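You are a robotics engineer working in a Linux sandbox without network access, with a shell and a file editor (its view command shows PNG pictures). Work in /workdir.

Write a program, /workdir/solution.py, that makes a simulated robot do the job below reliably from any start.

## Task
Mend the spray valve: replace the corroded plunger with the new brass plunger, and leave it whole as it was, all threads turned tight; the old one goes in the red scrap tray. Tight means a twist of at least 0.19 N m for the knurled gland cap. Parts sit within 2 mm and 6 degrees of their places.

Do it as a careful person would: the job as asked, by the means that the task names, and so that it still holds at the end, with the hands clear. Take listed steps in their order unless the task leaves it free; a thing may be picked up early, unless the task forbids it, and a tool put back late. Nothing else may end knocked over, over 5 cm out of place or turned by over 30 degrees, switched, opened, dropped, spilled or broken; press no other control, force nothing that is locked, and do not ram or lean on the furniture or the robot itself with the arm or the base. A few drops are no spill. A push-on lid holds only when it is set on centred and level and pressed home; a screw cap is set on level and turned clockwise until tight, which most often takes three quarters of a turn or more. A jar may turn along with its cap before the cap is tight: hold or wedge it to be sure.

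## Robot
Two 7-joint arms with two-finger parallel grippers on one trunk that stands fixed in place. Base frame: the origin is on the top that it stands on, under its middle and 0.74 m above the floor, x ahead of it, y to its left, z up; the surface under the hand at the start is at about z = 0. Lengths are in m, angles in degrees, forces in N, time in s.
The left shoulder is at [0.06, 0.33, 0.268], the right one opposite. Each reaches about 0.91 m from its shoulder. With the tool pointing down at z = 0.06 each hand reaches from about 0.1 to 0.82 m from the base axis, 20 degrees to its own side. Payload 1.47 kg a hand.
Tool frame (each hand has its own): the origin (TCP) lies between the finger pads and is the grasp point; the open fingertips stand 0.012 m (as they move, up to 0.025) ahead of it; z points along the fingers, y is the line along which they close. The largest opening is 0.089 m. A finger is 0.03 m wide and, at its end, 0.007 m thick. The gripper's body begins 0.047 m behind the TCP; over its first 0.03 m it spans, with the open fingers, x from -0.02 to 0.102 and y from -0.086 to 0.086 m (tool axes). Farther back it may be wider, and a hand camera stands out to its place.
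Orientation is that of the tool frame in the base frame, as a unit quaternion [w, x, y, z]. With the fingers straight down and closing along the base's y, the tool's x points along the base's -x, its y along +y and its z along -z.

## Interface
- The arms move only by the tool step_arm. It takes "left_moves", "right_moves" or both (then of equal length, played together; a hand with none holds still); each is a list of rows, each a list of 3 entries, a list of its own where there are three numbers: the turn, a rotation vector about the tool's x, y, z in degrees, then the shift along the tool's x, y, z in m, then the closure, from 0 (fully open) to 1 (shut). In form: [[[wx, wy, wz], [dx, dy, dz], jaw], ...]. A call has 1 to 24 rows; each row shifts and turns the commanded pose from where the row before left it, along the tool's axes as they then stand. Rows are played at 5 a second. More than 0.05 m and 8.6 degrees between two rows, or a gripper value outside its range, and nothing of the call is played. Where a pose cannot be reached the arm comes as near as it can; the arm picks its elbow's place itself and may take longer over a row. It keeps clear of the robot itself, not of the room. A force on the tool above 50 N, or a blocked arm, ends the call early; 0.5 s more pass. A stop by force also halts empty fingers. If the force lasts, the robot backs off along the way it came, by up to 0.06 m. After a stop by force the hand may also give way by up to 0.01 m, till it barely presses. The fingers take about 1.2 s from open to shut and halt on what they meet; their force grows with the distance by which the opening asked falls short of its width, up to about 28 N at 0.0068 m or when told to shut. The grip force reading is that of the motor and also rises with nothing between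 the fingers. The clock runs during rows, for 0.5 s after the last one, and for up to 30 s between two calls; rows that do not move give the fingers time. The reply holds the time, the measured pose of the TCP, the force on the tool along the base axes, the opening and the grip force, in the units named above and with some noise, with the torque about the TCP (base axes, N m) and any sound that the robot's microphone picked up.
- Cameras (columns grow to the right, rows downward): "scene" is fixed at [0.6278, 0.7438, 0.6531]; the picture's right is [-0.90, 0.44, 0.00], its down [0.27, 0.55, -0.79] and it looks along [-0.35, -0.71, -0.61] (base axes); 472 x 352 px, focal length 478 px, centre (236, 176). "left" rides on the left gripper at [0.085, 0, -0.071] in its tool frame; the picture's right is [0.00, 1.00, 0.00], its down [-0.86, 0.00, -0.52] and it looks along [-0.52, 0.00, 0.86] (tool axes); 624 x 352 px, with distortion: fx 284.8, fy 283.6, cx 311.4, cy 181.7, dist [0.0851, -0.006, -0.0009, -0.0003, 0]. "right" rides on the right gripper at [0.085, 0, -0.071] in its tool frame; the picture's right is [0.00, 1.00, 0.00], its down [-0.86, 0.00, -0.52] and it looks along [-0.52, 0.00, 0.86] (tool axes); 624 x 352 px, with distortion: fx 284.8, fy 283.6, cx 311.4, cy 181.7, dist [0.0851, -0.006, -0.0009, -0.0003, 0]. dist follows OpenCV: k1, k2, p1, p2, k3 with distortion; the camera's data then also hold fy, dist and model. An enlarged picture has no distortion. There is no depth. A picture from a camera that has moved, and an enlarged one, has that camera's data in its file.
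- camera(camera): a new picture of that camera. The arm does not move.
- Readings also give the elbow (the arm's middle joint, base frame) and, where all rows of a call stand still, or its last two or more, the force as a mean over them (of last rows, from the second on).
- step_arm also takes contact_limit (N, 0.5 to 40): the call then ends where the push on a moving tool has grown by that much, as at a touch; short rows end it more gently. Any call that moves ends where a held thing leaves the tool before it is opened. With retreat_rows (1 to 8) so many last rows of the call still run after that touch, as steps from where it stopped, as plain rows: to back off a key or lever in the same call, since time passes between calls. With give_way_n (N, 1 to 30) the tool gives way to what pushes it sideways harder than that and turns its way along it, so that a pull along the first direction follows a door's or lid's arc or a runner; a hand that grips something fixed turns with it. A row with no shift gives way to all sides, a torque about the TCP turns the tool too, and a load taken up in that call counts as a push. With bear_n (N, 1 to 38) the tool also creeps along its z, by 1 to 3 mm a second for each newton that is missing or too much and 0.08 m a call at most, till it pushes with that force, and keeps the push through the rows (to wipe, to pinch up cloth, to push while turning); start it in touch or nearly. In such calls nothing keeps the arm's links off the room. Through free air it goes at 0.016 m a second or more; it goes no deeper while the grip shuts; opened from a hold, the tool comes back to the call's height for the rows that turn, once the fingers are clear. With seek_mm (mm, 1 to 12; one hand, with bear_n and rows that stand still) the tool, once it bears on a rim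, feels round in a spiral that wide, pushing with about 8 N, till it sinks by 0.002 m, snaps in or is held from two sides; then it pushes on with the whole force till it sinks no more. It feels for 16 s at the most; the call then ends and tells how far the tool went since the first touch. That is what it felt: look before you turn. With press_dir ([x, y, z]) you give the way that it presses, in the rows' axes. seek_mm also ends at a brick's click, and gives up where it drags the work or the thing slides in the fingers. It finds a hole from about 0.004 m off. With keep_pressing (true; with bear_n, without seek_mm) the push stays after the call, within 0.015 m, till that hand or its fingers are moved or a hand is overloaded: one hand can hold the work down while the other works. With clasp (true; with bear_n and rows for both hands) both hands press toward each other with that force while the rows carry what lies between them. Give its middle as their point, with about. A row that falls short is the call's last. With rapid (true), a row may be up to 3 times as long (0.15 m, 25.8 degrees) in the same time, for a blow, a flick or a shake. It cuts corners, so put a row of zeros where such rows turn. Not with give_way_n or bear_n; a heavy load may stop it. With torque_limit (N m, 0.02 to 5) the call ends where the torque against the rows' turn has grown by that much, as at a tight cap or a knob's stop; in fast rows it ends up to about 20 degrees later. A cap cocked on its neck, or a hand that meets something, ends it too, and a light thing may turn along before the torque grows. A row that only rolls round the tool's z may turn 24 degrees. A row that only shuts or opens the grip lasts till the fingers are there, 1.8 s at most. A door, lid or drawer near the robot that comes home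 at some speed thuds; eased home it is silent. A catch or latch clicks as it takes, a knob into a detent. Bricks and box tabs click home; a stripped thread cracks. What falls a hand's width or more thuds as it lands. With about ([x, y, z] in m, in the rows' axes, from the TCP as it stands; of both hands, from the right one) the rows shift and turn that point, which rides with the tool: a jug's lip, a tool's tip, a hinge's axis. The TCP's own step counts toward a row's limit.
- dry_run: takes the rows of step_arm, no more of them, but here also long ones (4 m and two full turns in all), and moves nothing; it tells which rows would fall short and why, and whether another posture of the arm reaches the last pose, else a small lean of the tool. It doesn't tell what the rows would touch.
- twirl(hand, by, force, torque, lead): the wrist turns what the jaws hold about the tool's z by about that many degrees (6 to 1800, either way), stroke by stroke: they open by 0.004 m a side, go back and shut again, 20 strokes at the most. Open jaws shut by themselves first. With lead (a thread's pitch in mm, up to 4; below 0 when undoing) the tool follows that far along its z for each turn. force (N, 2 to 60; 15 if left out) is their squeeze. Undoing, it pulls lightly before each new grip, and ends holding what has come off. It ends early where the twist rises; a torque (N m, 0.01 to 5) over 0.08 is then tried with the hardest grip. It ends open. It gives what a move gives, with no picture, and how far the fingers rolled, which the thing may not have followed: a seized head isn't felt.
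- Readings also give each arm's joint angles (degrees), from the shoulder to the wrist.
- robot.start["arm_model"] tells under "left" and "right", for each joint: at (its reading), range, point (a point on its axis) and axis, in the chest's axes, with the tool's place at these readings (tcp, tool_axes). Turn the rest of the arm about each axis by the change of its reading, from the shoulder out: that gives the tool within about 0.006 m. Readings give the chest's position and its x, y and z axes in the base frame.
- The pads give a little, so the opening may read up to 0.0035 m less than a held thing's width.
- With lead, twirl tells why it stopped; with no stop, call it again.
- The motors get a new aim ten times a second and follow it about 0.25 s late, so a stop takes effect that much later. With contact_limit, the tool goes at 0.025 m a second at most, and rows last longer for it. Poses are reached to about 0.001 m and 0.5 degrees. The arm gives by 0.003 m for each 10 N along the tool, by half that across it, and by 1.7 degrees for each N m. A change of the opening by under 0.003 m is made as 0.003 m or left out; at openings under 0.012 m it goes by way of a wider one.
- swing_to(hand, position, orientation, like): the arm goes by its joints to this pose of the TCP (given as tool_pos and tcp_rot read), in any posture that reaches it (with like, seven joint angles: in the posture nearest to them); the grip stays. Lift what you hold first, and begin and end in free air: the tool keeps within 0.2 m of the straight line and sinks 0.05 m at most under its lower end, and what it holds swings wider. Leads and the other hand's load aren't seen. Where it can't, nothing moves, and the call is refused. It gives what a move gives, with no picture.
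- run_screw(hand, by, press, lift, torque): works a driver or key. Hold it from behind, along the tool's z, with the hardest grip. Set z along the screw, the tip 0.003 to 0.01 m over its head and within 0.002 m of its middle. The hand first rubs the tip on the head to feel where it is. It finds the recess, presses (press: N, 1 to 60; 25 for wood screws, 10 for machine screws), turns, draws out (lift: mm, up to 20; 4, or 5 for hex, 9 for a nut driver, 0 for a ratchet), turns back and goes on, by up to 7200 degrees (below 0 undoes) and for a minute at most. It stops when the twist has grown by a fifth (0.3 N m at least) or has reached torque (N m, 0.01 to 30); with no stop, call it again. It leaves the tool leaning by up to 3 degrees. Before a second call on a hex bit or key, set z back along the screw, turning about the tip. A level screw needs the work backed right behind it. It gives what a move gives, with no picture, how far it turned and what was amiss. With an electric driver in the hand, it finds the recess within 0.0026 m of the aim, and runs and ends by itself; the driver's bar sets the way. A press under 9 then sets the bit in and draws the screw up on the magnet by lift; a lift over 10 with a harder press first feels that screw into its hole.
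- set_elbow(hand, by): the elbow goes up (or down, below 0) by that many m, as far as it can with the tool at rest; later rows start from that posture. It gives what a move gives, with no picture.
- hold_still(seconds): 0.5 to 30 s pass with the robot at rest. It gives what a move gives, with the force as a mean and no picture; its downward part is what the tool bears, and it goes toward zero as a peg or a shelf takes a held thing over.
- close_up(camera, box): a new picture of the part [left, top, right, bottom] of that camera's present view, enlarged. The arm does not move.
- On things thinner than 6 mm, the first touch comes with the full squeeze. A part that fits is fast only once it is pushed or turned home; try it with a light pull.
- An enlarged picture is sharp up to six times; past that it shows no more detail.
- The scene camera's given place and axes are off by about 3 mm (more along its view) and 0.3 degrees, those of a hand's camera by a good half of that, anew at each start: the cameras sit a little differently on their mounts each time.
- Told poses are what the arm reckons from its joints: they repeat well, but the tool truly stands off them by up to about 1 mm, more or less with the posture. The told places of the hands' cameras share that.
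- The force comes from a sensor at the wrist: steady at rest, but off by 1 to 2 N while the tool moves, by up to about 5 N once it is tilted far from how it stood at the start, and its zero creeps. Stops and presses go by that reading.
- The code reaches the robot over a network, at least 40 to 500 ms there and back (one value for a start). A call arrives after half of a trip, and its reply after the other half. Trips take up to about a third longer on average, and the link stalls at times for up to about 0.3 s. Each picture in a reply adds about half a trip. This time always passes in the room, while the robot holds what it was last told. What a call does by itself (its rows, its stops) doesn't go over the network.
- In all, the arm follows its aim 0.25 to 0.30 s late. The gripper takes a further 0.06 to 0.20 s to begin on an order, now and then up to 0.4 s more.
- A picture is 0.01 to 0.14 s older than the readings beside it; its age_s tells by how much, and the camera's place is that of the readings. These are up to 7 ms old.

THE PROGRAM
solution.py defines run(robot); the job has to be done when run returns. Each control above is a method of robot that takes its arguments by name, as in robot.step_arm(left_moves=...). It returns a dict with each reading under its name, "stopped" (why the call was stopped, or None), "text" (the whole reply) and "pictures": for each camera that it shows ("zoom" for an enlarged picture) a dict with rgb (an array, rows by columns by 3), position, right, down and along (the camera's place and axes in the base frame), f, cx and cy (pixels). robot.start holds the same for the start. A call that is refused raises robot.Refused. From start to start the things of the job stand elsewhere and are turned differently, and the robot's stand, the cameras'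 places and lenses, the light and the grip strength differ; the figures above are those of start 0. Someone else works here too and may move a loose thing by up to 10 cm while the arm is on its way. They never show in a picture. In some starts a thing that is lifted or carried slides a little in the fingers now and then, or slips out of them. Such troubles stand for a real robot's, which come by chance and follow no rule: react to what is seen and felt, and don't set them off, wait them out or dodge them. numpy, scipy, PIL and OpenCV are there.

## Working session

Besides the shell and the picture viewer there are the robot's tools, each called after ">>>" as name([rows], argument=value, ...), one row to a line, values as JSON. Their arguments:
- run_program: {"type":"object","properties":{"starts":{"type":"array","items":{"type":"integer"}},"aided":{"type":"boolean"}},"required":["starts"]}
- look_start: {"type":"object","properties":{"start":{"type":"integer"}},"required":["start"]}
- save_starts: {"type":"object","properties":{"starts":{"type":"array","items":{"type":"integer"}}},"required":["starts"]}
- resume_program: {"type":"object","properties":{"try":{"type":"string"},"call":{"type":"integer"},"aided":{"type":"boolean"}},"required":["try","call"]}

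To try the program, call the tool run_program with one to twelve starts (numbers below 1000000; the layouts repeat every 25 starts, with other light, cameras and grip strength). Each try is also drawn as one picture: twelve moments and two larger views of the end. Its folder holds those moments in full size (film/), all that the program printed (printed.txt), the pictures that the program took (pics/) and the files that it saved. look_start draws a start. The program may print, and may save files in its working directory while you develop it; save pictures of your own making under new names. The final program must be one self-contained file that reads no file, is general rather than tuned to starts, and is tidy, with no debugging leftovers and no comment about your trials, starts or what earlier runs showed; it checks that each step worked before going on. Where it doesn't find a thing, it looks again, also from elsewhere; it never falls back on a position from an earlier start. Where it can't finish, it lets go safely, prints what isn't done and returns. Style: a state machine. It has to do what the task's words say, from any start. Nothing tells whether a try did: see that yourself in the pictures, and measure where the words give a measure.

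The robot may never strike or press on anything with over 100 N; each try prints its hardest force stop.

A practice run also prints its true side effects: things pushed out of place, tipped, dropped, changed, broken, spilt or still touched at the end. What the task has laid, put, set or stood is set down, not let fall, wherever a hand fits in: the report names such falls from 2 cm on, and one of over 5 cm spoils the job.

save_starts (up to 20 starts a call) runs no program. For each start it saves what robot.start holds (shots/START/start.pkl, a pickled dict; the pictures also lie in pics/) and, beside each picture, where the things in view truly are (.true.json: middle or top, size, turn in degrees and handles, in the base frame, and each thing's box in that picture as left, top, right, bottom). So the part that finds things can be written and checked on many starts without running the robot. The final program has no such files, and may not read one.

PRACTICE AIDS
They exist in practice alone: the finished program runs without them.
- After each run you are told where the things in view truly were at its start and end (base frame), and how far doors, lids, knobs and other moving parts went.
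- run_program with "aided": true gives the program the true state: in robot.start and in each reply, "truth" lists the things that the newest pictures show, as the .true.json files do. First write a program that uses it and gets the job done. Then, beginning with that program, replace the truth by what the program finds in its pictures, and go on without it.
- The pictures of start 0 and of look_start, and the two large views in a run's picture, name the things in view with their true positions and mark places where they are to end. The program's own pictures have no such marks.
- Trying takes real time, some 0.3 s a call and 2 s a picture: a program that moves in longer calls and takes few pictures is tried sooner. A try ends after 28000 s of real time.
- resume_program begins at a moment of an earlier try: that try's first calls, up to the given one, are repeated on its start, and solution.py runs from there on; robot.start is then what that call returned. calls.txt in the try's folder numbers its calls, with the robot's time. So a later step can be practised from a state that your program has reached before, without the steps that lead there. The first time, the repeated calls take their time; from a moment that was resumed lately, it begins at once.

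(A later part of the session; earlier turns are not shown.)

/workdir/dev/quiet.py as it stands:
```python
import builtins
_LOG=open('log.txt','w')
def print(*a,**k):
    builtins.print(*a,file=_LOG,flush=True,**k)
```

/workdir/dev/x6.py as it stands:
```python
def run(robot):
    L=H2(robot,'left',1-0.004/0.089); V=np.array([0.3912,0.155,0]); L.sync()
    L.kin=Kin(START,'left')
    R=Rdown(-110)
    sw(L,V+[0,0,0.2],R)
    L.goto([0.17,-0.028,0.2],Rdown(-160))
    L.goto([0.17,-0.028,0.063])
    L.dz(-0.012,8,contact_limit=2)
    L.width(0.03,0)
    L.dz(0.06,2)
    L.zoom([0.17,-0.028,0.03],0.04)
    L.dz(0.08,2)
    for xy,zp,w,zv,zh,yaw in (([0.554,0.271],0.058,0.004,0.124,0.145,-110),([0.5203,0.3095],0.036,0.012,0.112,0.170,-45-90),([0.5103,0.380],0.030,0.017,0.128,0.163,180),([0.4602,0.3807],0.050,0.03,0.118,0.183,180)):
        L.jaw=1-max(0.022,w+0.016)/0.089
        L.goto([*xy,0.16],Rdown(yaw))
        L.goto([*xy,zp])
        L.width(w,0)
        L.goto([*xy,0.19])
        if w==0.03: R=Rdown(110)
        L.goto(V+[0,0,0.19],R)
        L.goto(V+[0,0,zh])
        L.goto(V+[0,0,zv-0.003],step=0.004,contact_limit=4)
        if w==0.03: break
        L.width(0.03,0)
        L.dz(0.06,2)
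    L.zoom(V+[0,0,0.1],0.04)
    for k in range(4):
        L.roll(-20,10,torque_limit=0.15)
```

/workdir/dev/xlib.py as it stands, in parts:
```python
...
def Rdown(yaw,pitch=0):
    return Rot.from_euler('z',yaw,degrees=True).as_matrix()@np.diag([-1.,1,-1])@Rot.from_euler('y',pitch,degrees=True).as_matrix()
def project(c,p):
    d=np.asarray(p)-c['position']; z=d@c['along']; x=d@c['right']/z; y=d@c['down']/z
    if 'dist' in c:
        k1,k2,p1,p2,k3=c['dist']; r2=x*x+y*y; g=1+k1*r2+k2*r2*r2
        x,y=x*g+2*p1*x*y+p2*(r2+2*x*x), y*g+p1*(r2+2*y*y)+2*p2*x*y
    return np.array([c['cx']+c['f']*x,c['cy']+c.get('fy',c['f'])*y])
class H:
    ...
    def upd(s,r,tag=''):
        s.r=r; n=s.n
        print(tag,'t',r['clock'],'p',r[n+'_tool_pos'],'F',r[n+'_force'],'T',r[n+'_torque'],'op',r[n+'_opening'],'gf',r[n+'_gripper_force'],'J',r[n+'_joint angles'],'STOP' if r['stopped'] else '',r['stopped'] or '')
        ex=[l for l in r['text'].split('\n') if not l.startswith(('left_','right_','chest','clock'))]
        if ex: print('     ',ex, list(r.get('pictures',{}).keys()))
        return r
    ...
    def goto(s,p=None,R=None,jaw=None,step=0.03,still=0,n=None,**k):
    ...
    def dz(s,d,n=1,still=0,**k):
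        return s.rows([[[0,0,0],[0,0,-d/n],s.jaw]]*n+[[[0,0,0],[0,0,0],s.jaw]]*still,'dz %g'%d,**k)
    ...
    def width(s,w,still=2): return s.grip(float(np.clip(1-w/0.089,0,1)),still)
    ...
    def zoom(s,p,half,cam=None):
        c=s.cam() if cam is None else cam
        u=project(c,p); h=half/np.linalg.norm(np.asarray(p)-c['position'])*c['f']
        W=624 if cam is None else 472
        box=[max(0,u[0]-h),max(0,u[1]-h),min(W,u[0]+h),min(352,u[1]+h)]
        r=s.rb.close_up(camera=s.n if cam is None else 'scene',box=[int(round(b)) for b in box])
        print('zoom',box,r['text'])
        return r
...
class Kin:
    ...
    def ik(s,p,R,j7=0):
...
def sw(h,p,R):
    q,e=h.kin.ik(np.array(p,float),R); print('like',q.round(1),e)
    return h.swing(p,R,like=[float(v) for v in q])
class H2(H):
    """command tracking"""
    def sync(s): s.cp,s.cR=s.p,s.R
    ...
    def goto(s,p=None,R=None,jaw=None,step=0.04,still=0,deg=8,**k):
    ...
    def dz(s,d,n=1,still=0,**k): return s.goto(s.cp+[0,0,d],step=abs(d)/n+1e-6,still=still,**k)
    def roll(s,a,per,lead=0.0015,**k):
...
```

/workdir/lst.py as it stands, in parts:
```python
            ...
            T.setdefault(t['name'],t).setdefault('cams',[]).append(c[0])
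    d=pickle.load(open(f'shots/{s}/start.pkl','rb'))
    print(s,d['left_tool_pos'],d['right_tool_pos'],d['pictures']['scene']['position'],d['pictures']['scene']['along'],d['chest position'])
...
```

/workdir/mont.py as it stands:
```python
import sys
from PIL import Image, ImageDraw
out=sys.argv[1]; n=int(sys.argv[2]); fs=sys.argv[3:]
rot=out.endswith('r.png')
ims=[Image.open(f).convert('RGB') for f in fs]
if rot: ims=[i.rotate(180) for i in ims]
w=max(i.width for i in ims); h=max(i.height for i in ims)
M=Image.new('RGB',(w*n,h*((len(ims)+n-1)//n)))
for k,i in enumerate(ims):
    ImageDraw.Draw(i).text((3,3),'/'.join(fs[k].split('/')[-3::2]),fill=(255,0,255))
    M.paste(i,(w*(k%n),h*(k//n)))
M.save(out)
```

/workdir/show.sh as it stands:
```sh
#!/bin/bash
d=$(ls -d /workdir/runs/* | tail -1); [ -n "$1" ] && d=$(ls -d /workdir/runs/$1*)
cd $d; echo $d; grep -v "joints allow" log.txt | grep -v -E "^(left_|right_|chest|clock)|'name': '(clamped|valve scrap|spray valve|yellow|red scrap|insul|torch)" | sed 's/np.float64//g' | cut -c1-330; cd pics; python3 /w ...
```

View /tmp/a.png

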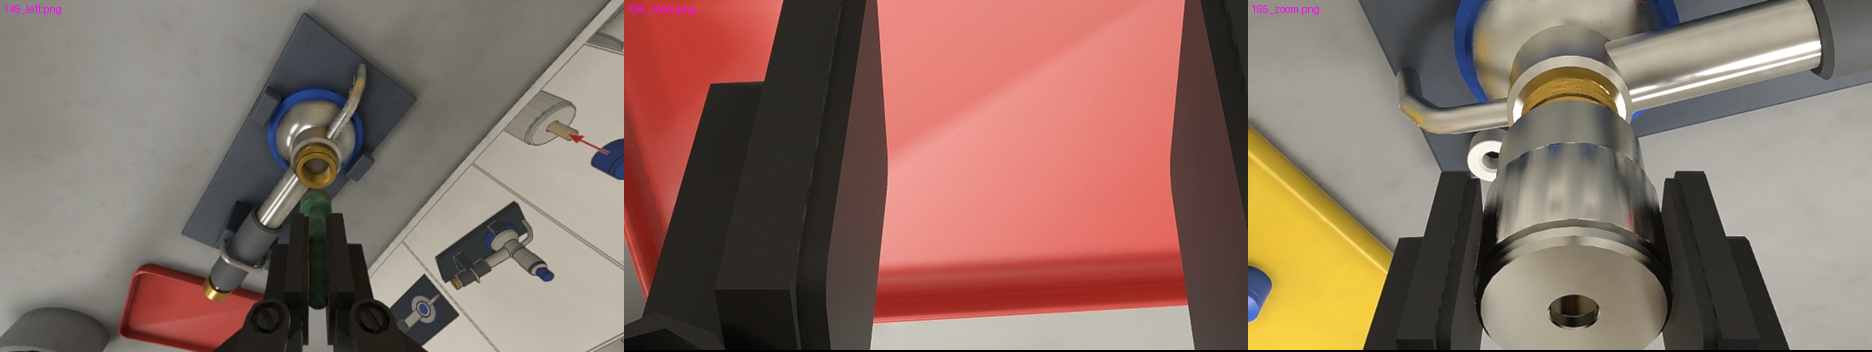

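```bash
cd /workdir; grep -h "^      \[" runs/0*/log.txt runs/004*/printed.txt | sed 's/"left joints allow a turn about the tool.s z of: [^"]*"//' | sed 's/[0-9.]\+/N/g' | sort | uniq -c | sort -rn | cut -c1-700
```

```text
    110       [] []
     36       [, 'stops so far: N, the hardest at N N'] []
      6       [, "stopped in row N (left hand): the force on the tool changed by as much as was asked; the commanded pose now lies on the row's line, as far along as the tool got"] []
      6       ['fingers rolled: -N', 'strokes: N'] []
      4       [, 'stops so far: N, the hardest at N N', "stopped in row N (left hand): the force on the tool changed by as much as was asked; the commanded pose now lies on the row's line, as far along as the tool got"] []
      2       [, 'stops so far: N, the hardest at N N', 'stopped in row N (left hand): the force on the tool passed its limit at N N (the readings are from after the stop); the commanded pose is now the measured one'] []
      2       [, 'stopped in row N (left hand): the held thing left the tool; the commanded pose is now the measured one'] []
      1       ['left hand out of reach, approached as far as the arm can: row N (row N: the arm would meet the other arm; short by N m and N degrees)', ] []
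      1       ['left hand out of reach, approached as far as the arm can: row N (row N: the arm would meet the other arm; short by N m and N degrees)', , 'stops so far: N, the hardest at N N'] []
      1       ['left hand out of reach, approached as far as the arm can: row N (row N: joint N at its end (N is at the shoulder); short by N m and N degrees)', ] []
      1       ['fingers rolled: -N', 'strokes: N', 'stopped: it has come off its thread and is still held'] []
```

```bash
cd /workdir; python3 - <<'E'
s=open('dev/x6.py').read()
s=s.replace("L.goto([0.17,-0.028,0.2],Rdown(-160))","L.goto([0.30,0.26,0.2],Rdown(-160))").replace("L.goto([0.17,-0.028,0.063])","L.goto([0.30,0.26,0.059])").replace("    L.zoom([0.17,-0.028,0.03],0.04)\n","")
s=s.replace("R=Rdown(110)","R=Rdown(-85)")
s=s[:s.index("    for k in range(4):")]+'''    print('THREAD')
    for k in range(5):
        L.roll(48,12,torque_limit=0.15)
    L.zoom(V+[0,0,0.1],0.04)
    L.width(0.044,0)
    L.roll(-240,24,lead=0)
    L.width(0.03,0)
    L.dz(0.002,1,2)
    L.dz(-0.002,1,2)
    for k in range(4):
        L.roll(240,24,torque_limit=0.15)
        L.width(0.044,0)
        L.roll(-240,24,lead=0)
        L.width(0.03,0)
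'''
open('dev/x6.py','w').write(s)
E
cat dev/quiet.py dev/xlib.py dev/start0.py dev/x6.py > solution.py
```

```text
(no output)
```

>>> resume_program(try="008_start0", call=122, aided=true)

```text
start 0: the program ran to its end; ended at 415 s after 69 calls; force stops 0; side effects: valve gland is still touched; picture: runs/011_start0/film.png
truly, at the start (base frame, m): clamped spray head middle [0.351, 0.125, 0.041], turned -143.0 degrees; new brass plunger middle [0.554, 0.271, 0.035], turned -125.0 degrees; blue push cap middle [0.391, 0.155, 0.129], turned -143.0 degrees; knurled gland cap middle [0.391, 0.155, 0.094], turned -143.0 degrees; valve scrap top [0.17, -0.028, 0.004], turned -135.0 degrees; spray valve leaflet middle [0.572, 0.012, 0.133], turned -136.0 degrees; red scrap tray middle [0.17, -0.028, 0.007], turned -135.0 degrees
truly, at the end (base frame, m): clamped spray head middle [0.351, 0.125, 0.041], turned -143.0 degrees; new brass plunger middle [0.391, 0.155, 0.101], turned -125.0 degrees; blue push cap middle [0.48, 0.33, 0.013], turned 152.0 degrees; knurled gland cap middle [0.391, 0.155, 0.095], turned -2.0 degrees; corroded plunger middle [0.3, 0.26, 0.031], turned 167.0 degrees; valve scrap top [0.17, -0.028, 0.004], turned -135.0 degrees; spray valve leaflet middle [0.572, 0.012, 0.133], turned -136.0 degrees; yellow parts tray middle [0.524, 0.341, 0.007], turned -125.0 degrees; red scrap tray middle [0.17, -0.028, 0.007], turned -135.0 degrees
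```

```bash
cd /workdir; ./show.sh | grep -v -E "blue push|corroded|^like|^zoom|^swing|err mm" | sed 's/the force on the tool changed.*//' > /tmp/o.txt; grep STOP /tmp/o.txt | cut -c1-120; sed -n '/THREAD/,$p' /tmp/o.txt | sed 's/ J \[[^]]*, \([^,]*\)\]/ J7 \1/'
```

```text
goto [0.3   0.26  0.047] t 307.5 p [0.2999, 0.2597, 0.0548] F [-0.1, 0.3, 0.4] T [-0.03, 0.04, 0.0] op 0.0074 gf 22.1 J 
goto [0.3912 0.155  0.121 ] t 321.1 p [0.391, 0.1552, 0.1231] F [-0.2, 0.4, 0.4] T [-0.06, 0.0, -0.01] op 0.0074 gf 22.4
goto [0.3912 0.155  0.109 ] t 336.0 p [0.3917, 0.1554, 0.112] F [0.0, 0.2, 0.2] T [-0.05, -0.01, -0.01] op 0.014 gf 15.9
goto [0.3912 0.155  0.125 ] t 350.9 p [0.391, 0.1551, 0.1281] F [0.3, 0.1, 0.3] T [0.01, 0.09, -0.02] op 0.0183 gf 17.2 
goto [0.3912 0.155  0.115 ] t 368.0 p [0.3911, 0.1554, 0.124] F [1.6, -0.2, -2.5] T [-0.04, 0.1, 0.01] op 0.0355 gf 22.3
THREAD
roll 48 t 369.4 p [0.3914, 0.1553, 0.1237] F [0.6, 0.3, -0.3] T [-0.04, 0.08, 0.02] op 0.0355 gf 22.2 J7 74.7  
       [0.391, 0.155, 0.1] 72.0 0
roll 48 t 370.8 p [0.3915, 0.1548, 0.1235] F [3.1, -1.0, -1.4] T [0.02, 0.1, 0.02] op 0.0355 gf 22.4 J7 27.4  
       [0.391, 0.155, 0.099] 24.0 0
roll 48 t 372.2 p [0.3912, 0.1542, 0.1235] F [1.8, -3.4, -1.2] T [-0.06, -0.07, 0.01] op 0.0355 gf 21.7 J7 -20.4  
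       [0.391, 0.155, 0.099] -25.0 0
roll 48 t 373.6 p [0.3908, 0.1541, 0.123] F [-0.3, -2.4, 0.1] T [-0.07, 0.13, 0.03] op 0.0355 gf 21.9 J7 -67.7  
       [0.391, 0.155, 0.099] -73.0 0
roll 48 t 375.0 p [0.3904, 0.1545, 0.1228] F [-0.4, -2.5, -0.3] T [0.01, 0.06, 0.03] op 0.0355 gf 22.2 J7 -115.6  
       [0.391, 0.155, 0.099] -121.0 0
grip 0.505618 t 376.0 p [0.3908, 0.1554, 0.1218] F [0.2, 0.0, -0.2] T [0.0, 0.04, -0.01] op 0.0445 gf 0.2 J7 -114.6  
roll -240 t 378.6 p [0.391, 0.1557, 0.1223] F [0.3, -0.1, -0.2] T [0.02, 0.04, -0.01] op 0.0445 gf 0.0 J7 122.0  
       [0.391, 0.155, 0.099] -121.0 0
grip 0.662921 t 380.5 p [0.3909, 0.1557, 0.1224] F [0.3, 0.0, -0.1] T [0.02, 0.05, -0.01] op 0.0355 gf 21.8 J7 121.9  
goto [0.3912 0.155  0.125 ] t 381.7 p [0.3909, 0.1557, 0.1224] F [1.2, -0.4, -2.9] T [0.01, 0.04, -0.01] op 0.0355 gf 21.2 J7 121.9  
goto [0.3912 0.155  0.123 ] t 382.9 p [0.3909, 0.1557, 0.1224] F [0.2, 0.1, -0.4] T [0.03, 0.07, 0.0] op 0.0355 gf 22.1 J7 121.9  
roll 240 t 385.6 p [0.3905, 0.1544, 0.1216] F [-0.2, -2.5, 0.6] T [-0.04, 0.03, 0.03] op 0.0355 gf 21.9 J7 -115.6  
       [0.391, 0.155, 0.098] -1.0 0
grip 0.505618 t 386.7 p [0.3911, 0.1554, 0.1209] F [0.2, 0.3, -0.2] T [-0.04, 0.02, 0.0] op 0.0445 gf 0.0 J7 -115.3  
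roll -240 t 389.3 p [0.3911, 0.1549, 0.1206] F [0.3, 0.0, -0.3] T [0.0, 0.04, -0.01] op 0.0445 gf 0.0 J7 122.2  
       [0.391, 0.155, 0.098] -1.0 0
grip 0.662921 t 391.0 p [0.3911, 0.1547, 0.1205] F [-1.0, -1.9, 0.0] T [-0.05, 0.06, 0.01] op 0.0355 gf 21.6 J7 121.7  
roll 240 t 393.6 p [0.391, 0.1548, 0.1197] F [0.6, 0.2, 0.0] T [-0.03, 0.06, -0.02] op 0.0355 gf 21.9 J7 -115.1  
       [0.391, 0.155, 0.097] 119.0 0
grip 0.505618 t 394.8 p [0.391, 0.1548, 0.1197] F [0.3, 0.1, -0.2] T [-0.01, 0.05, -0.01] op 0.0445 gf 0.0 J7 -115.1  
roll -240 t 397.4 p [0.391, 0.1546, 0.1201] F [0.3, 0.0, 0.0] T [0.01, 0.05, -0.01] op 0.0445 gf 0.2 J7 122.0  
       [0.391, 0.155, 0.097] 119.0 0
grip 0.662921 t 399.3 p [0.3909, 0.1551, 0.12] F [0.2, 0.0, 0.2] T [0.01, 0.05, -0.01] op 0.0355 gf 21.4 J7 121.8  
roll 240 t 401.9 p [0.3908, 0.1546, 0.1189] F [-1.2, -2.7, 0.2] T [-0.02, 0.07, 0.02] op 0.0355 gf 21.4 J7 -115.4  
       [0.391, 0.155, 0.096] -122.0 0
grip 0.505618 t 403.0 p [0.3912, 0.1556, 0.119] F [0.2, 0.2, 0.3] T [-0.03, 0.03, -0.01] op 0.0445 gf 0.0 J7 -115.0  
roll -240 t 405.6 p [0.391, 0.1552, 0.1187] F [-0.1, 0.3, -0.1] T [-0.04, -0.01, -0.02] op 0.0445 gf 0.1 J7 121.9  
       [0.391, 0.155, 0.096] -121.0 0
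grip 0.662921 t 406.8 p [0.391, 0.1552, 0.1187] F [0.1, 0.3, -0.1] T [-0.04, -0.01, -0.01] op 0.0355 gf 22.5 J7 121.9  
roll 240 t 409.4 p [0.3908, 0.1546, 0.1178] F [-1.1, -2.2, -0.3] T [-0.07, 0.04, 0.03] op 0.0355 gf 21.8 J7 -115.5  
       [0.391, 0.155, 0.095] -2.0 0
grip 0.505618 t 410.9 p [0.3911, 0.1556, 0.1177] F [0.3, 0.6, -0.2] T [-0.08, 0.05, -0.01] op 0.0445 gf 0.1 J7 -115.2  
roll -240 t 413.5 p [0.3908, 0.1555, 0.1178] F [0.0, 0.2, -0.3] T [-0.02, 0.0, -0.01] op 0.0445 gf 0.1 J7 121.7  
       [0.391, 0.155, 0.095] -2.0 0
grip 0.662921 t 415.4 p [0.3909, 0.1555, 0.1178] F [0.1, 0.4, 0.0] T [-0.04, 0.0, -0.01] op 0.0355 gf 21.6 J7 121.6  
```

```bash
cd /workdir; python3 -c "
from PIL import Image
S=[1,4,7,11,12,14,15,21]
im=Image.new('RGB',(468*4,264*4))
for i,s in enumerate(S):
    for k,c in enumerate(['left','right']):
        im.paste(Image.open(f'shots/{s}/pics/000_{c}.png').resize((468,264)),(468*((2*i+k)%4),264*(i//2)))
im.save('/tmp/a.png')
"
```

```text
(no output)
```

View /tmp/a.png

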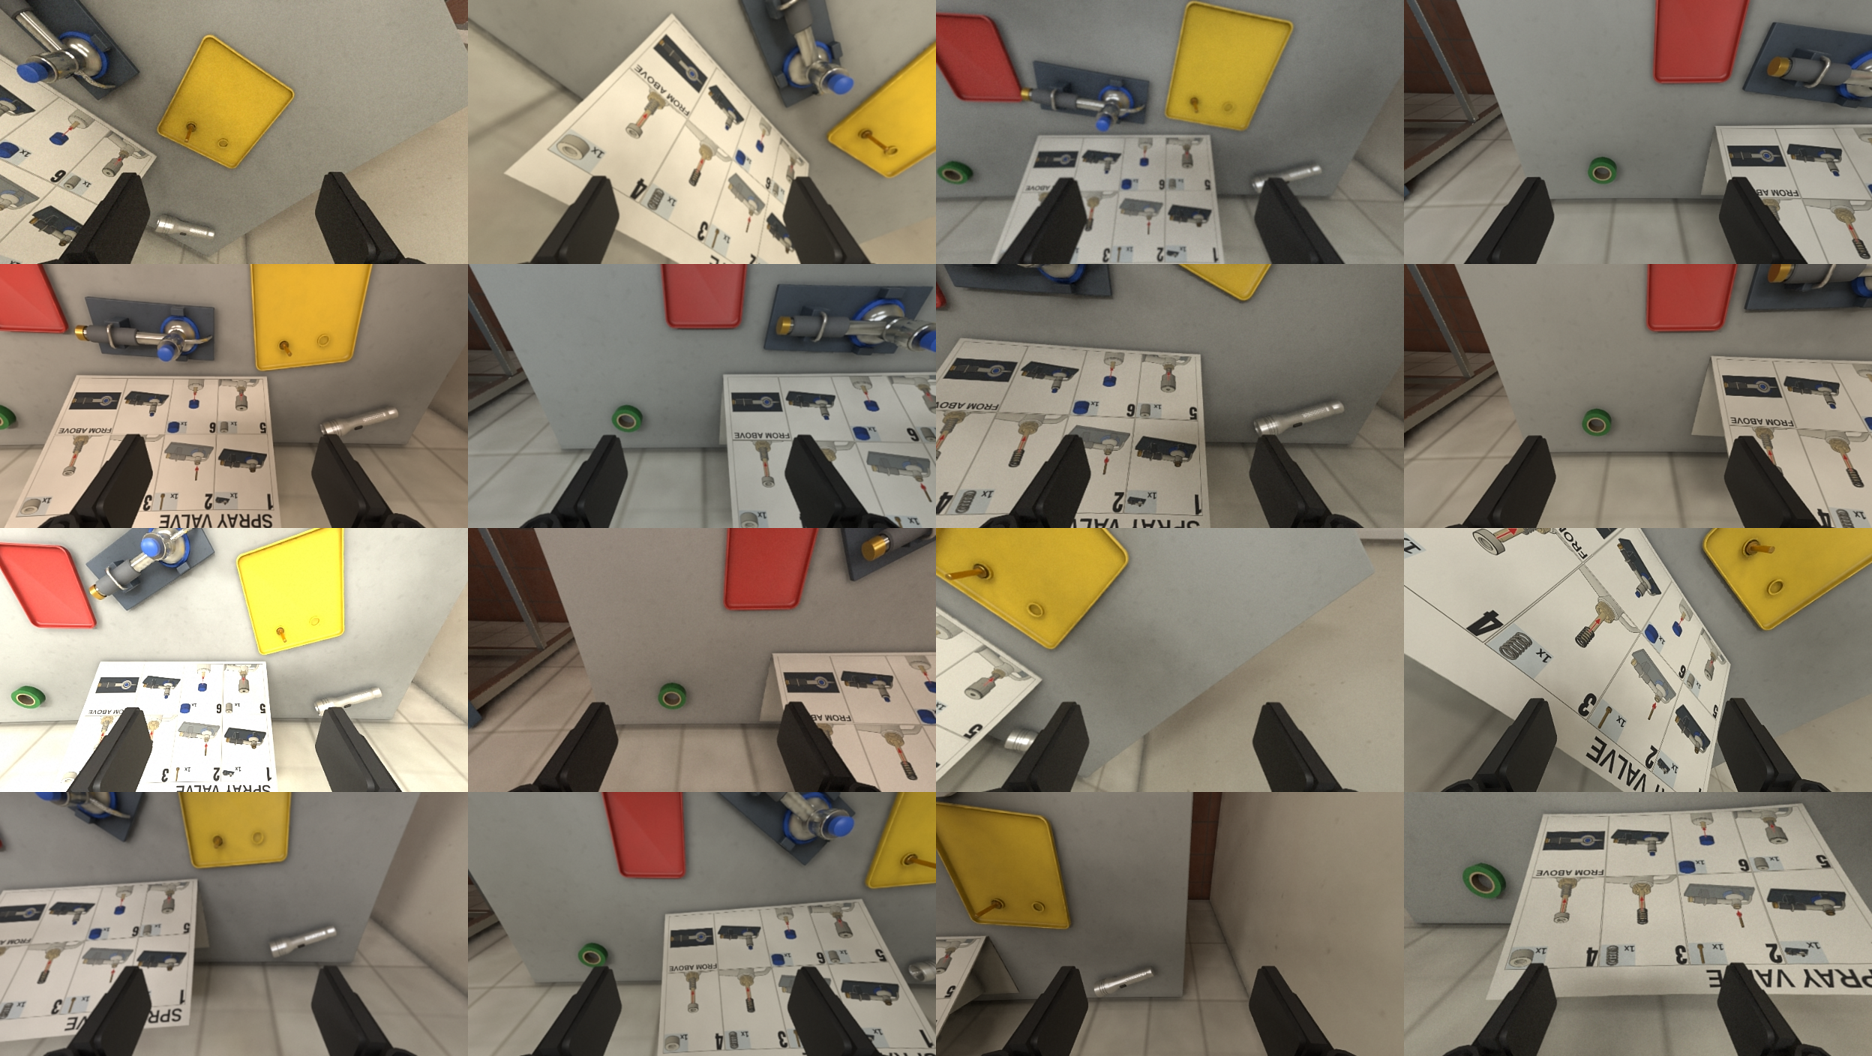

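```bash
cd /workdir; cat > /tmp/o.py <<'E'
import pickle,numpy as np,cv2
def proj(c,P):
    d=P-c['position']; z=d@c['along']; z=np.where(z>0.01,z,np.nan); x=d@c['right']/z; y=d@c['down']/z
    if 'dist' in c:
        k1,k2=c['dist'][:2]; r2=x*x+y*y; r2=np.where(r2<3,r2,np.nan); g=1+k1*r2+k2*r2*r2; x=x*g;y=y*g
    return np.nan_to_num(c['cx']+c['f']*x,nan=-9),np.nan_to_num(c['cy']+c.get('fy',c['f'])*y,nan=-9)
res=0.005
X,Y=np.meshgrid(np.arange(1.1,-0.3,-res),np.arange(1.1,-0.85,-res),indexing='ij')
P=np.dstack([X,Y,0*X])
ims=[]
for s in [0,3,4,7,11,12,14,15,21,20,24,9,2,8,17,13]:
    d=pickle.load(open(f'shots/{s}/start.pkl','rb'))
    im=np.zeros(X.shape+(3,),np.uint8)
    for n in ('scene','right','left'):
        c=d['pictures'][n]; u,v=proj(c,P); o=cv2.remap(c['rgb'],u.astype('f4'),v.astype('f4'),cv2.INTER_LINEAR)
        m=o.min(2)>45 if n!='scene' else o.sum(2)>0
        m|=(o.max(2)>100)
        im[m]=o[m]
    for y in (0.33,-0.33): cv2.circle(im,(int((1.1-y)/res),int((1.1-0.06)/res)),12,(255,0,255),1)
    for h in ('left','right'):
        p=d[h+'_tool_pos']; cv2.circle(im,(int((1.1-p[1])/res),int((1.1-p[0])/res)),5,(0,255,255),1)
    cv2.putText(im,str(s),(5,20),0,0.7,(255,0,255),2)
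    ims.append(im)
cv2.imwrite('/tmp/a.png',np.vstack([np.hstack(ims[i:i+4]) for i in range(0,16,4)])[...,::-1])
E
python3 /tmp/o.py
```

```text
(no output)
```

View /tmp/a.png

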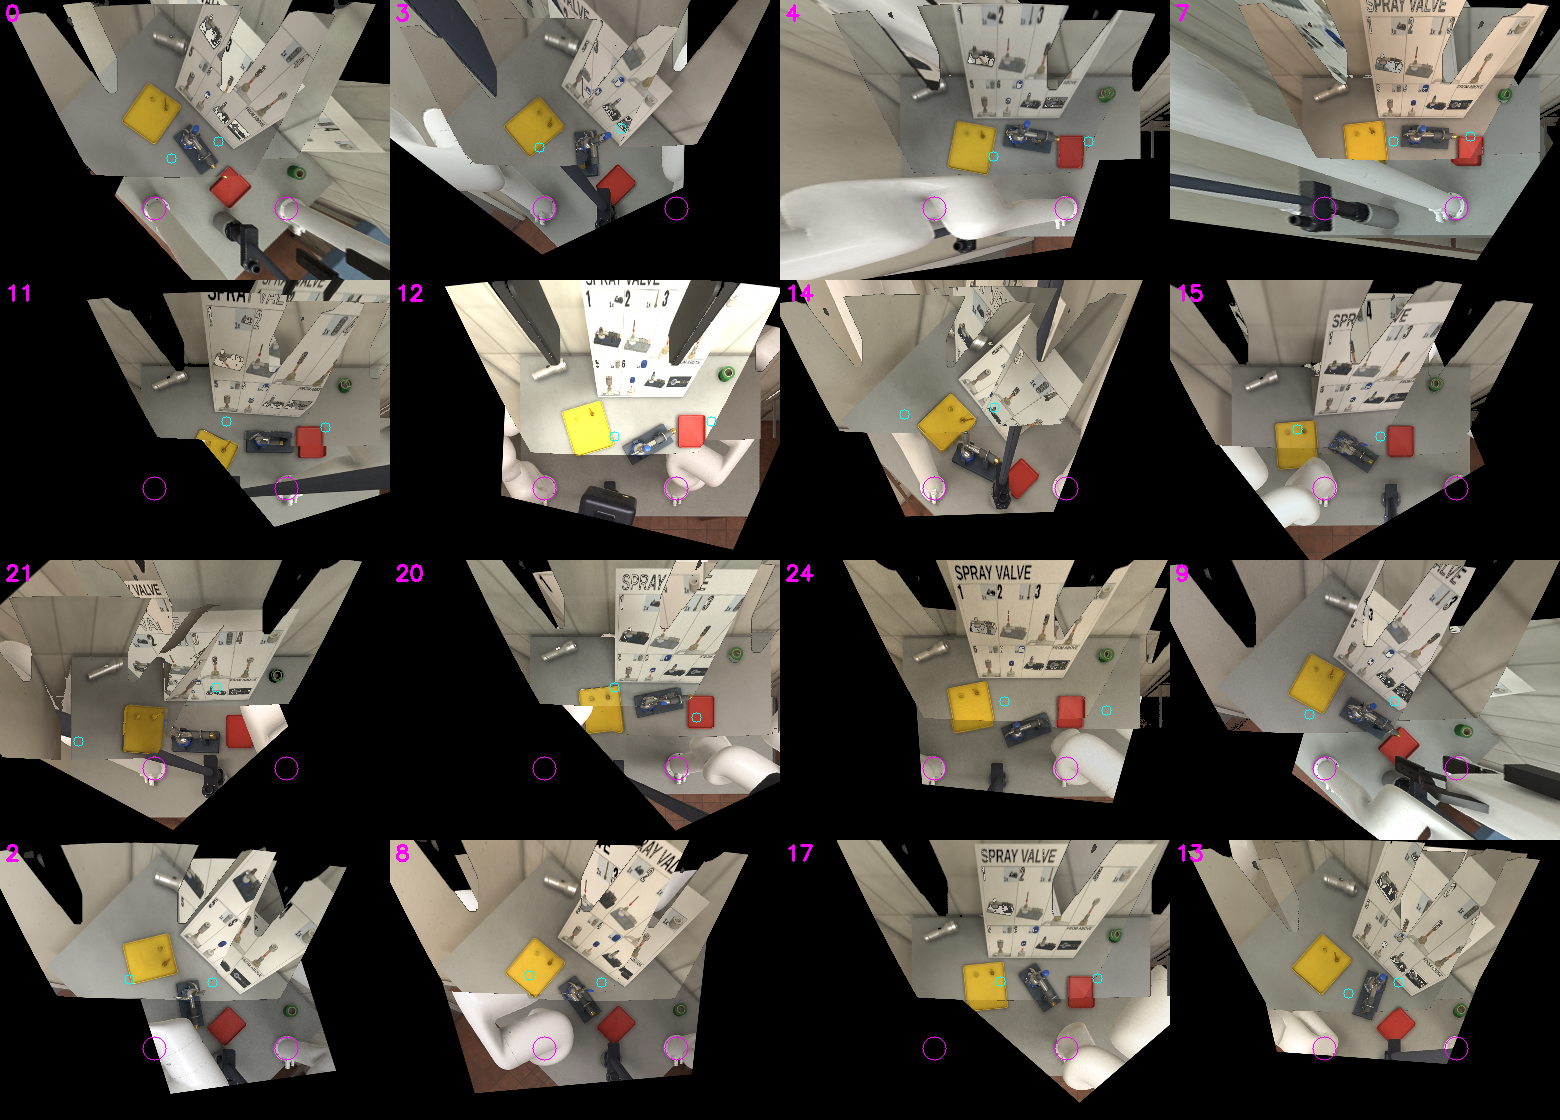

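```bash
cd /workdir; cat > dev/ov.py <<'E'
import json,numpy as np,cv2
from PIL import Image
def load(path):
    c=json.load(open(path.replace('.png','.json')))
    for k in ('position','right','down','along','dist'):
        if k in c: c[k]=np.array(c[k],float)
    c['rgb']=np.array(Image.open(path).convert('RGB')); return c
def proj(c,P):
    d=P-c['position']; z=d@c['along']; x=d@c['right']/z; y=d@c['down']/z
    return np.stack([c['cx']+c['f']*x,c['cy']+c.get('fy',c['f'])*y],-1)
def overlay(path,xy,circles,shift=(0,0),scale=2,crop=None):
    c=load(path); im=cv2.resize(c['rgb'],None,fx=scale,fy=scale,interpolation=cv2.INTER_CUBIC)
    a=np.radians(np.arange(0,360,6))
    for r,z in circles:
        P=np.stack([xy[0]+r/1000*np.cos(a),xy[1]+r/1000*np.sin(a),0*a+z/1000],-1)
        for u in (proj(c,P)+shift)*scale: cv2.circle(im,(int(round(u[0])),int(round(u[1]))),1,(255,0,0),-1)
    if crop: im=im[crop[1]*scale:crop[3]*scale,crop[0]*scale:crop[2]*scale]
    return im
E
cat runs/004_start0/pics/012_zoom.json; cat > /tmp/t.py <<'E'
import sys; sys.path.insert(0,'dev')
from ov import *
V=(0.3912,0.155)
ims=[overlay('runs/004_start0/pics/012_zoom.png',V,[(11,120),(11,135),(18,114.5),(16.5,116),(16.5,72)],scale=2,crop=(170,0,480,350)),
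overlay('runs/009_start0/pics/177_zoom.png',V,[(37,14),(37,24),(13,81),(9,82),(3.75,131),(2.75,132),(8,80)],scale=2,crop=(170,0,480,350)),
overlay('runs/006_start0/pics/082_zoom.png',V,[(37,14),(37,24),(9.5,111),(9.5,102),(4.5,111)],scale=2,crop=(170,0,480,350))]
Image.fromarray(np.hstack(ims)).save('/tmp/a.png')
E
python3 /tmp/t.py
```

```text
{"position": [0.3313, 0.2166, 0.2303], "right": [0.7218, 0.6921, -0.0014], "down": [0.5939, -0.6184, 0.5146], "along": [0.3553, -0.3723, -0.8575], "f": 719.1, "cx": 311.6, "cy": 110.5, "age_s": 0.124}
```

View /tmp/a.png

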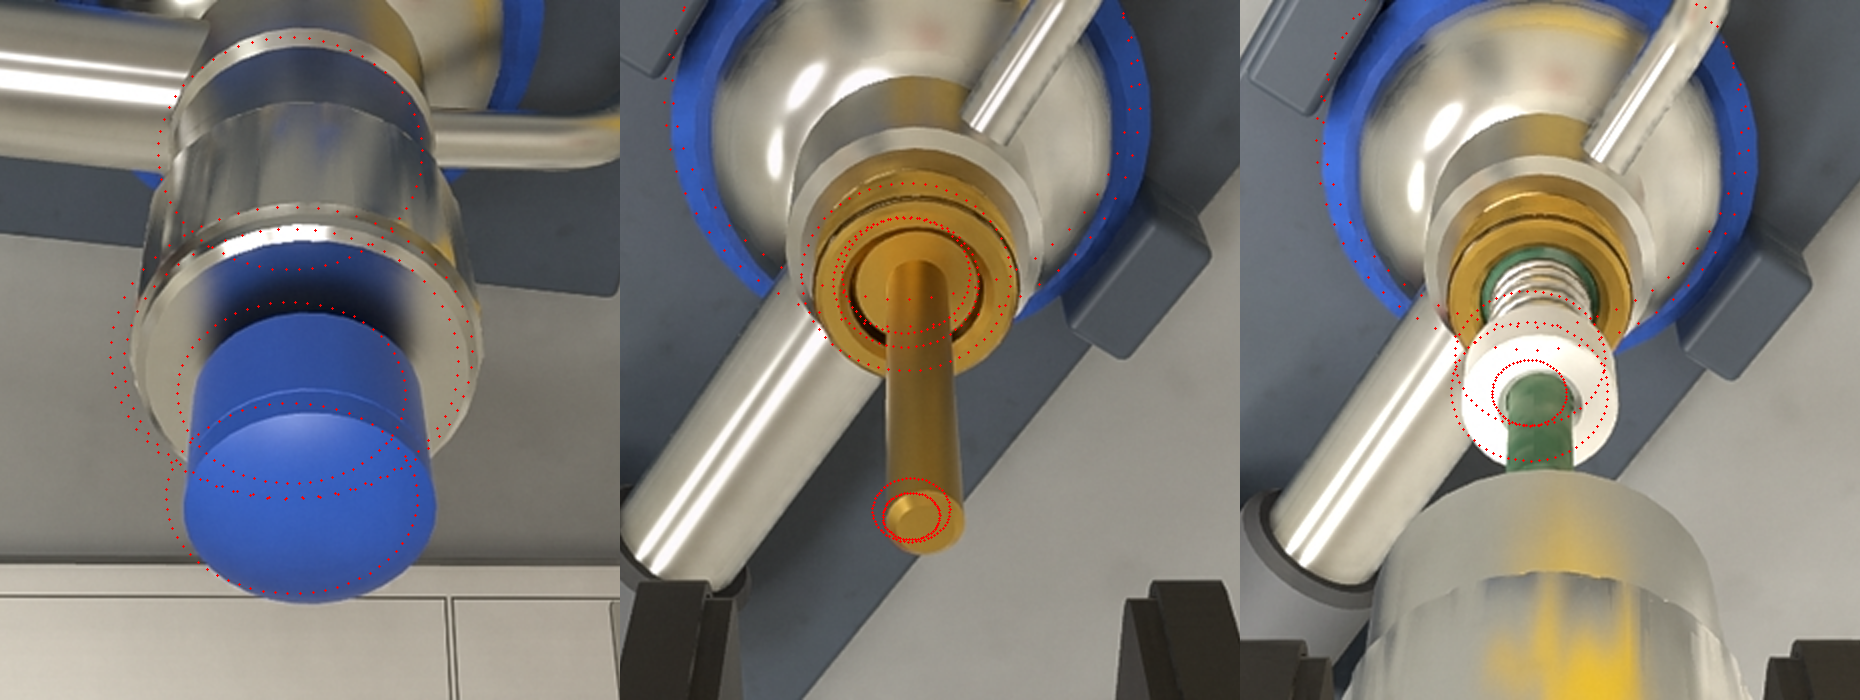

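```bash
cd /workdir; cat > dev/x7.py <<'E'
def run(robot):
    L=H2(robot,'left'); L.sync(); L.kin=Kin(robot.start,'left')
    Rr=H2(robot,'right'); Rr.sync(); Rr.kin=Kin(robot.start,'right')
    b=np.array([0.06,-0.33,0]); d=Rr.p-b; az=np.arctan2(d[1],d[0])
    sw(Rr,b+[0.28*np.cos(az),0.28*np.sin(az),0.62],Rdown(np.degrees(az)-50))
    robot.camera(camera='right');robot.camera(camera='scene')
    L.r=Rr.r
    b=np.array([0.06,0.33,0])
    for rel in (180,90,-90,50):
        sw(L,b+[0.28,0,0.25],Rdown(rel))
        if rel==180: L.width(0.04,0)
        for z in (0.03,0.12,0.2):
            for r in (0.14,0.16,0.18,0.2,0.22,0.25):
                R=L.cR
                rows=[[[0,0,0],list(R.T@[r-0.28,0,0]),L.jaw],[[0,0,0],list(R.T@[0,0,z-0.25]),L.jaw]]
                t=robot.dry_run(left_moves=rows)['text']
                print(rel,z,r,L.kin.ik(b+[r,0,z],R)[0].round(),t.replace('\n',' | ')[:230])
E
cat dev/quiet.py dev/xlib.py dev/x7.py > solution.py
```

```text
(no output)
```

>>> run_program(starts=[21], aided=true)

```text
start 21: the program ran to its end; ended at 60 s after 80 calls; force stops 0; side effects: none; picture: runs/012_start21/film.png
truly, at the start (base frame, m): clamped spray head middle [0.191, 0.116, 0.041], turned -92.0 degrees; new brass plunger middle [0.311, 0.342, 0.035], turned -94.0 degrees; blue push cap middle [0.193, 0.166, 0.129], turned -92.0 degrees; knurled gland cap middle [0.193, 0.166, 0.094], turned -92.0 degrees; valve scrap top [0.24, -0.1, 0.004], turned -90.0 degrees; spray valve leaflet middle [0.496, 0.076, 0.133], turned -89.0 degrees; red scrap tray middle [0.24, -0.1, 0.007], turned -90.0 degrees; insulating tape middle [0.52, -0.27, 0.01], turned -90.0 degrees
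truly, at the end (base frame, m): clamped spray head middle [0.191, 0.116, 0.041], turned -92.0 degrees; new brass plunger middle [0.311, 0.342, 0.035], turned -94.0 degrees; blue push cap middle [0.193, 0.166, 0.129], turned -92.0 degrees; knurled gland cap middle [0.193, 0.166, 0.094], turned -92.0 degrees; valve scrap top [0.24, -0.1, 0.004], turned -90.0 degrees; yellow parts tray middle [0.249, 0.387, 0.007], turned -94.0 degrees; spray valve leaflet middle [0.496, 0.076, 0.133], turned -89.0 degrees; torch middle [0.53, 0.59, 0.022], turned -70.0 degrees
```

```bash
cd /workdir; ./show.sh | cut -c1-250 | awk 'NR<40 || /^(swing|like)/ || / 0.03 /'
```

```text
/workdir/runs/012_start21
like [  40.9   -5.4    0.    48.8    0.   136.6 -130. ] 1.7546551939753742e-06
swing t 2.2 p [0.2714, -0.1468, 0.6197] F [0.7, 0.0, 0.3] T [-0.01, 0.11, 0.0] op 0.0888 gf 0.1 J [30.3, -5.7, 8.6, 49.2, 1.2, 136.4, -131.3]  
like [ -0.  -39.5   0.  147.3   0.   72.2  -0. ] 1.847729873892065e-07
swing t 7.0 p [0.3396, 0.3297, 0.2499] F [0.0, 0.0, -0.1] T [-0.01, 0.01, 0.0] op 0.0888 gf 0.0 J [0.0, -39.5, 0.1, 147.3, 0.0, 72.2, 0.1]  
grip 0.550562 t 9.0 p [0.3396, 0.3296, 0.2498] F [0.2, 0.1, -0.5] T [-0.01, 0.03, 0.0] op 0.0404 gf 0.1 J [0.0, -39.5, 0.1, 147.3, 0.0, 72.2, 0.0]  
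180 0.03 0.14 [ -0. -71.   0. 197.  -0.  54.  -0.] left hand would fall short: row 2 (row 2: joint 2, 4 at its end (1 is at the shoulder); short by 0.067 m and 0.0 degrees; another posture of the arm reaches the last pose)
180 0.03 0.16 [ -0. -49.   0. 191.  -0.  38.  -0.] left hand would fall short: row 2 (row 2: joint 2, 4 at its end (1 is at the shoulder); short by 0.034 m and 0.0 degrees; another posture of the arm reaches the last pose)
180 0.03 0.18 [ -0. -38.   0. 187.  -0.  31.  -0.] every row is in reach
180 0.03 0.2 [ -0. -29.   0. 183.  -0.  26.  -0.] every row is in reach
180 0.03 0.22 [ -0. -23.   0. 179.  -0.  24.  -0.] every row is in reach
180 0.03 0.25 [ -0. -15.   0. 173.  -0.  22.  -0.] every row is in reach
180 0.12 0.14 [ -0. -85.   0. 184.  -0.  80.  -0.] every row is in reach
180 0.12 0.16 [ -0. -73.   0. 182.  -0.  71.  -0.] every row is in reach
180 0.12 0.18 [ -0. -63.   0. 179.  -0.  64.  -0.] every row is in reach
180 0.12 0.2 [ -0. -55.   0. 176.  -0.  58.  -0.] every row is in reach
180 0.12 0.22 [ -0. -47.   0. 173.  -0.  54.  -0.] every row is in reach
180 0.12 0.25 [ -0. -37.   0. 168.  -0.  49.  -0.] every row is in reach
180 0.2 0.14 [ -0. -80.   0. 170.   0.  90.  -0.] every row is in reach
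180 0.2 0.16 [ -0. -73.   0. 169.   0.  84.  -0.] every row is in reach
180 0.2 0.18 [ -0. -66.   0. 167.   0.  79.  -0.] every row is in reach
180 0.2 0.2 [ -0. -60.   0. 165.   0.  75.  -0.] every row is in reach
180 0.2 0.22 [ -0. -54.   0. 163.   0.  71.  -0.] every row is in reach
180 0.2 0.25 [ -0. -45.   0. 159.   0.  67.  -0.] every row is in reach
like [ -0.  -39.5   0.  147.3   0.   72.2 -90. ] 1.848906676300548e-07
swing t 21.6 p [0.3406, 0.33, 0.2501] F [0.3, -0.3, -0.2] T [0.05, 0.06, 0.0] op 0.0404 gf 0.0 J [1.3, -39.6, -1.1, 147.4, -0.7, 72.0, -89.2]  
90 0.03 0.14 [ -0. -71.   0. 197.  -0.  54. -90.] left hand would fall short: row 2 (row 2: the arm would meet the robot's body; short by 0.106 m and 0.0 degrees; no clear posture reaches the last pose from here; it does with the tool turned by [0.0,
90 0.03 0.16 [ -0. -49.   0. 191.  -0.  38. -90.] left hand would fall short: row 2 (row 2: joint 2, 4 at its end (1 is at the shoulder); short by 0.034 m and 0.0 degrees; another posture of the arm reaches the last pose)
90 0.03 0.18 [ -0. -38.   0. 187.  -0.  31. -90.] every row is in reach
90 0.03 0.2 [ -0. -29.   0. 183.  -0.  26. -90.] every row is in reach
90 0.03 0.22 [ -0. -23.   0. 179.  -0.  24. -90.] every row is in reach
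90 0.03 0.25 [ -0. -15.   0. 173.  -0.  22. -90.] every row is in reach
90 0.12 0.14 [ -0. -85.   0. 184.  -0.  80. -90.] left hand would fall short: row 2 (row 2: the arm would meet the robot's body; short by 0.015 m and 0.0 degrees; no clear posture reaches the last pose from here; it does with the tool turned by [-11.
90 0.12 0.16 [ -0. -73.   0. 182.  -0.  71. -90.] every row is in reach
90 0.12 0.18 [ -0. -63.   0. 179.  -0.  64. -90.] every row is in reach
90 0.12 0.2 [ -0. -55.   0. 176.  -0.  58. -90.] every row is in reach
90 0.12 0.22 [ -0. -47.   0. 173.  -0.  54. -90.] every row is in reach
90 0.12 0.25 [ -0. -37.   0. 168.  -0.  49. -90.] every row is in reach
90 0.2 0.14 [ -0. -80.   0. 170.   0.  90. -90.] every row is in reach
like [ -0.  -39.5   0.  147.3   0.   72.2  90. ] 1.8441825791796718e-07
swing t 35.7 p [0.3402, 0.3306, 0.25] F [0.2, 0.0, -0.2] T [0.0, 0.04, 0.0] op 0.0404 gf 0.0 J [-0.4, -39.5, 0.2, 147.3, 0.2, 72.2, 89.5]  
-90 0.03 0.14 [ -0. -71.   0. 197.  -0.  54.  90.] left hand would fall short: row 2 (row 2: the arm would meet the robot's body; short by 0.104 m and 0.0 degrees; no clear posture reaches the last pose from here; it does with the tool turned by [0.0
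-90 0.03 0.16 [ -0. -49.   0. 191.  -0.  38.  90.] left hand would fall short: row 2 (row 2: joint 2, 4 at its end (1 is at the shoulder); short by 0.034 m and 0.0 degrees; another posture of the arm reaches the last pose)
-90 0.03 0.18 [ -0. -38.   0. 187.  -0.  31.  90.] every row is in reach
-90 0.03 0.2 [ -0. -29.   0. 183.  -0.  26.  90.] every row is in reach
-90 0.03 0.22 [ -0. -23.   0. 179.  -0.  24.  90.] every row is in reach
-90 0.03 0.25 [ -0. -15.   0. 173.  -0.  22.  90.] every row is in reach
like [  -0.   -39.5    0.   147.3    0.    72.2 -130. ] 1.8475914922797381e-07
swing t 51.0 p [0.3404, 0.3301, 0.2501] F [0.1, -0.1, -0.1] T [0.02, 0.02, 0.01] op 0.0404 gf 0.1 J [1.2, -39.6, -1.0, 147.3, -0.6, 72.1, -129.2]  
50 0.03 0.14 [  -0.  -71.    0.  197.   -0.   54. -130.] left hand would fall short: row 2 (row 2: joint 2, 4 at its end (1 is at the shoulder); short by 0.067 m and 0.0 degrees; another posture of the arm reaches the last pose)
50 0.03 0.16 [  -0.  -49.    0.  191.   -0.   38. -130.] left hand would fall short: row 2 (row 2: joint 2, 4 at its end (1 is at the shoulder); short by 0.034 m and 0.0 degrees; another posture of the arm reaches the last pose)
50 0.03 0.18 [  -0.  -38.    0.  187.   -0.   31. -130.] every row is in reach
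50 0.03 0.2 [  -0.  -29.    0.  183.   -0.   26. -130.] every row is in reach
50 0.03 0.22 [  -0.  -23.    0.  179.   -0.   24. -130.] every row is in reach
50 0.03 0.25 [  -0.  -15.    0.  173.   -0.   22. -130.] every row is in reach
```

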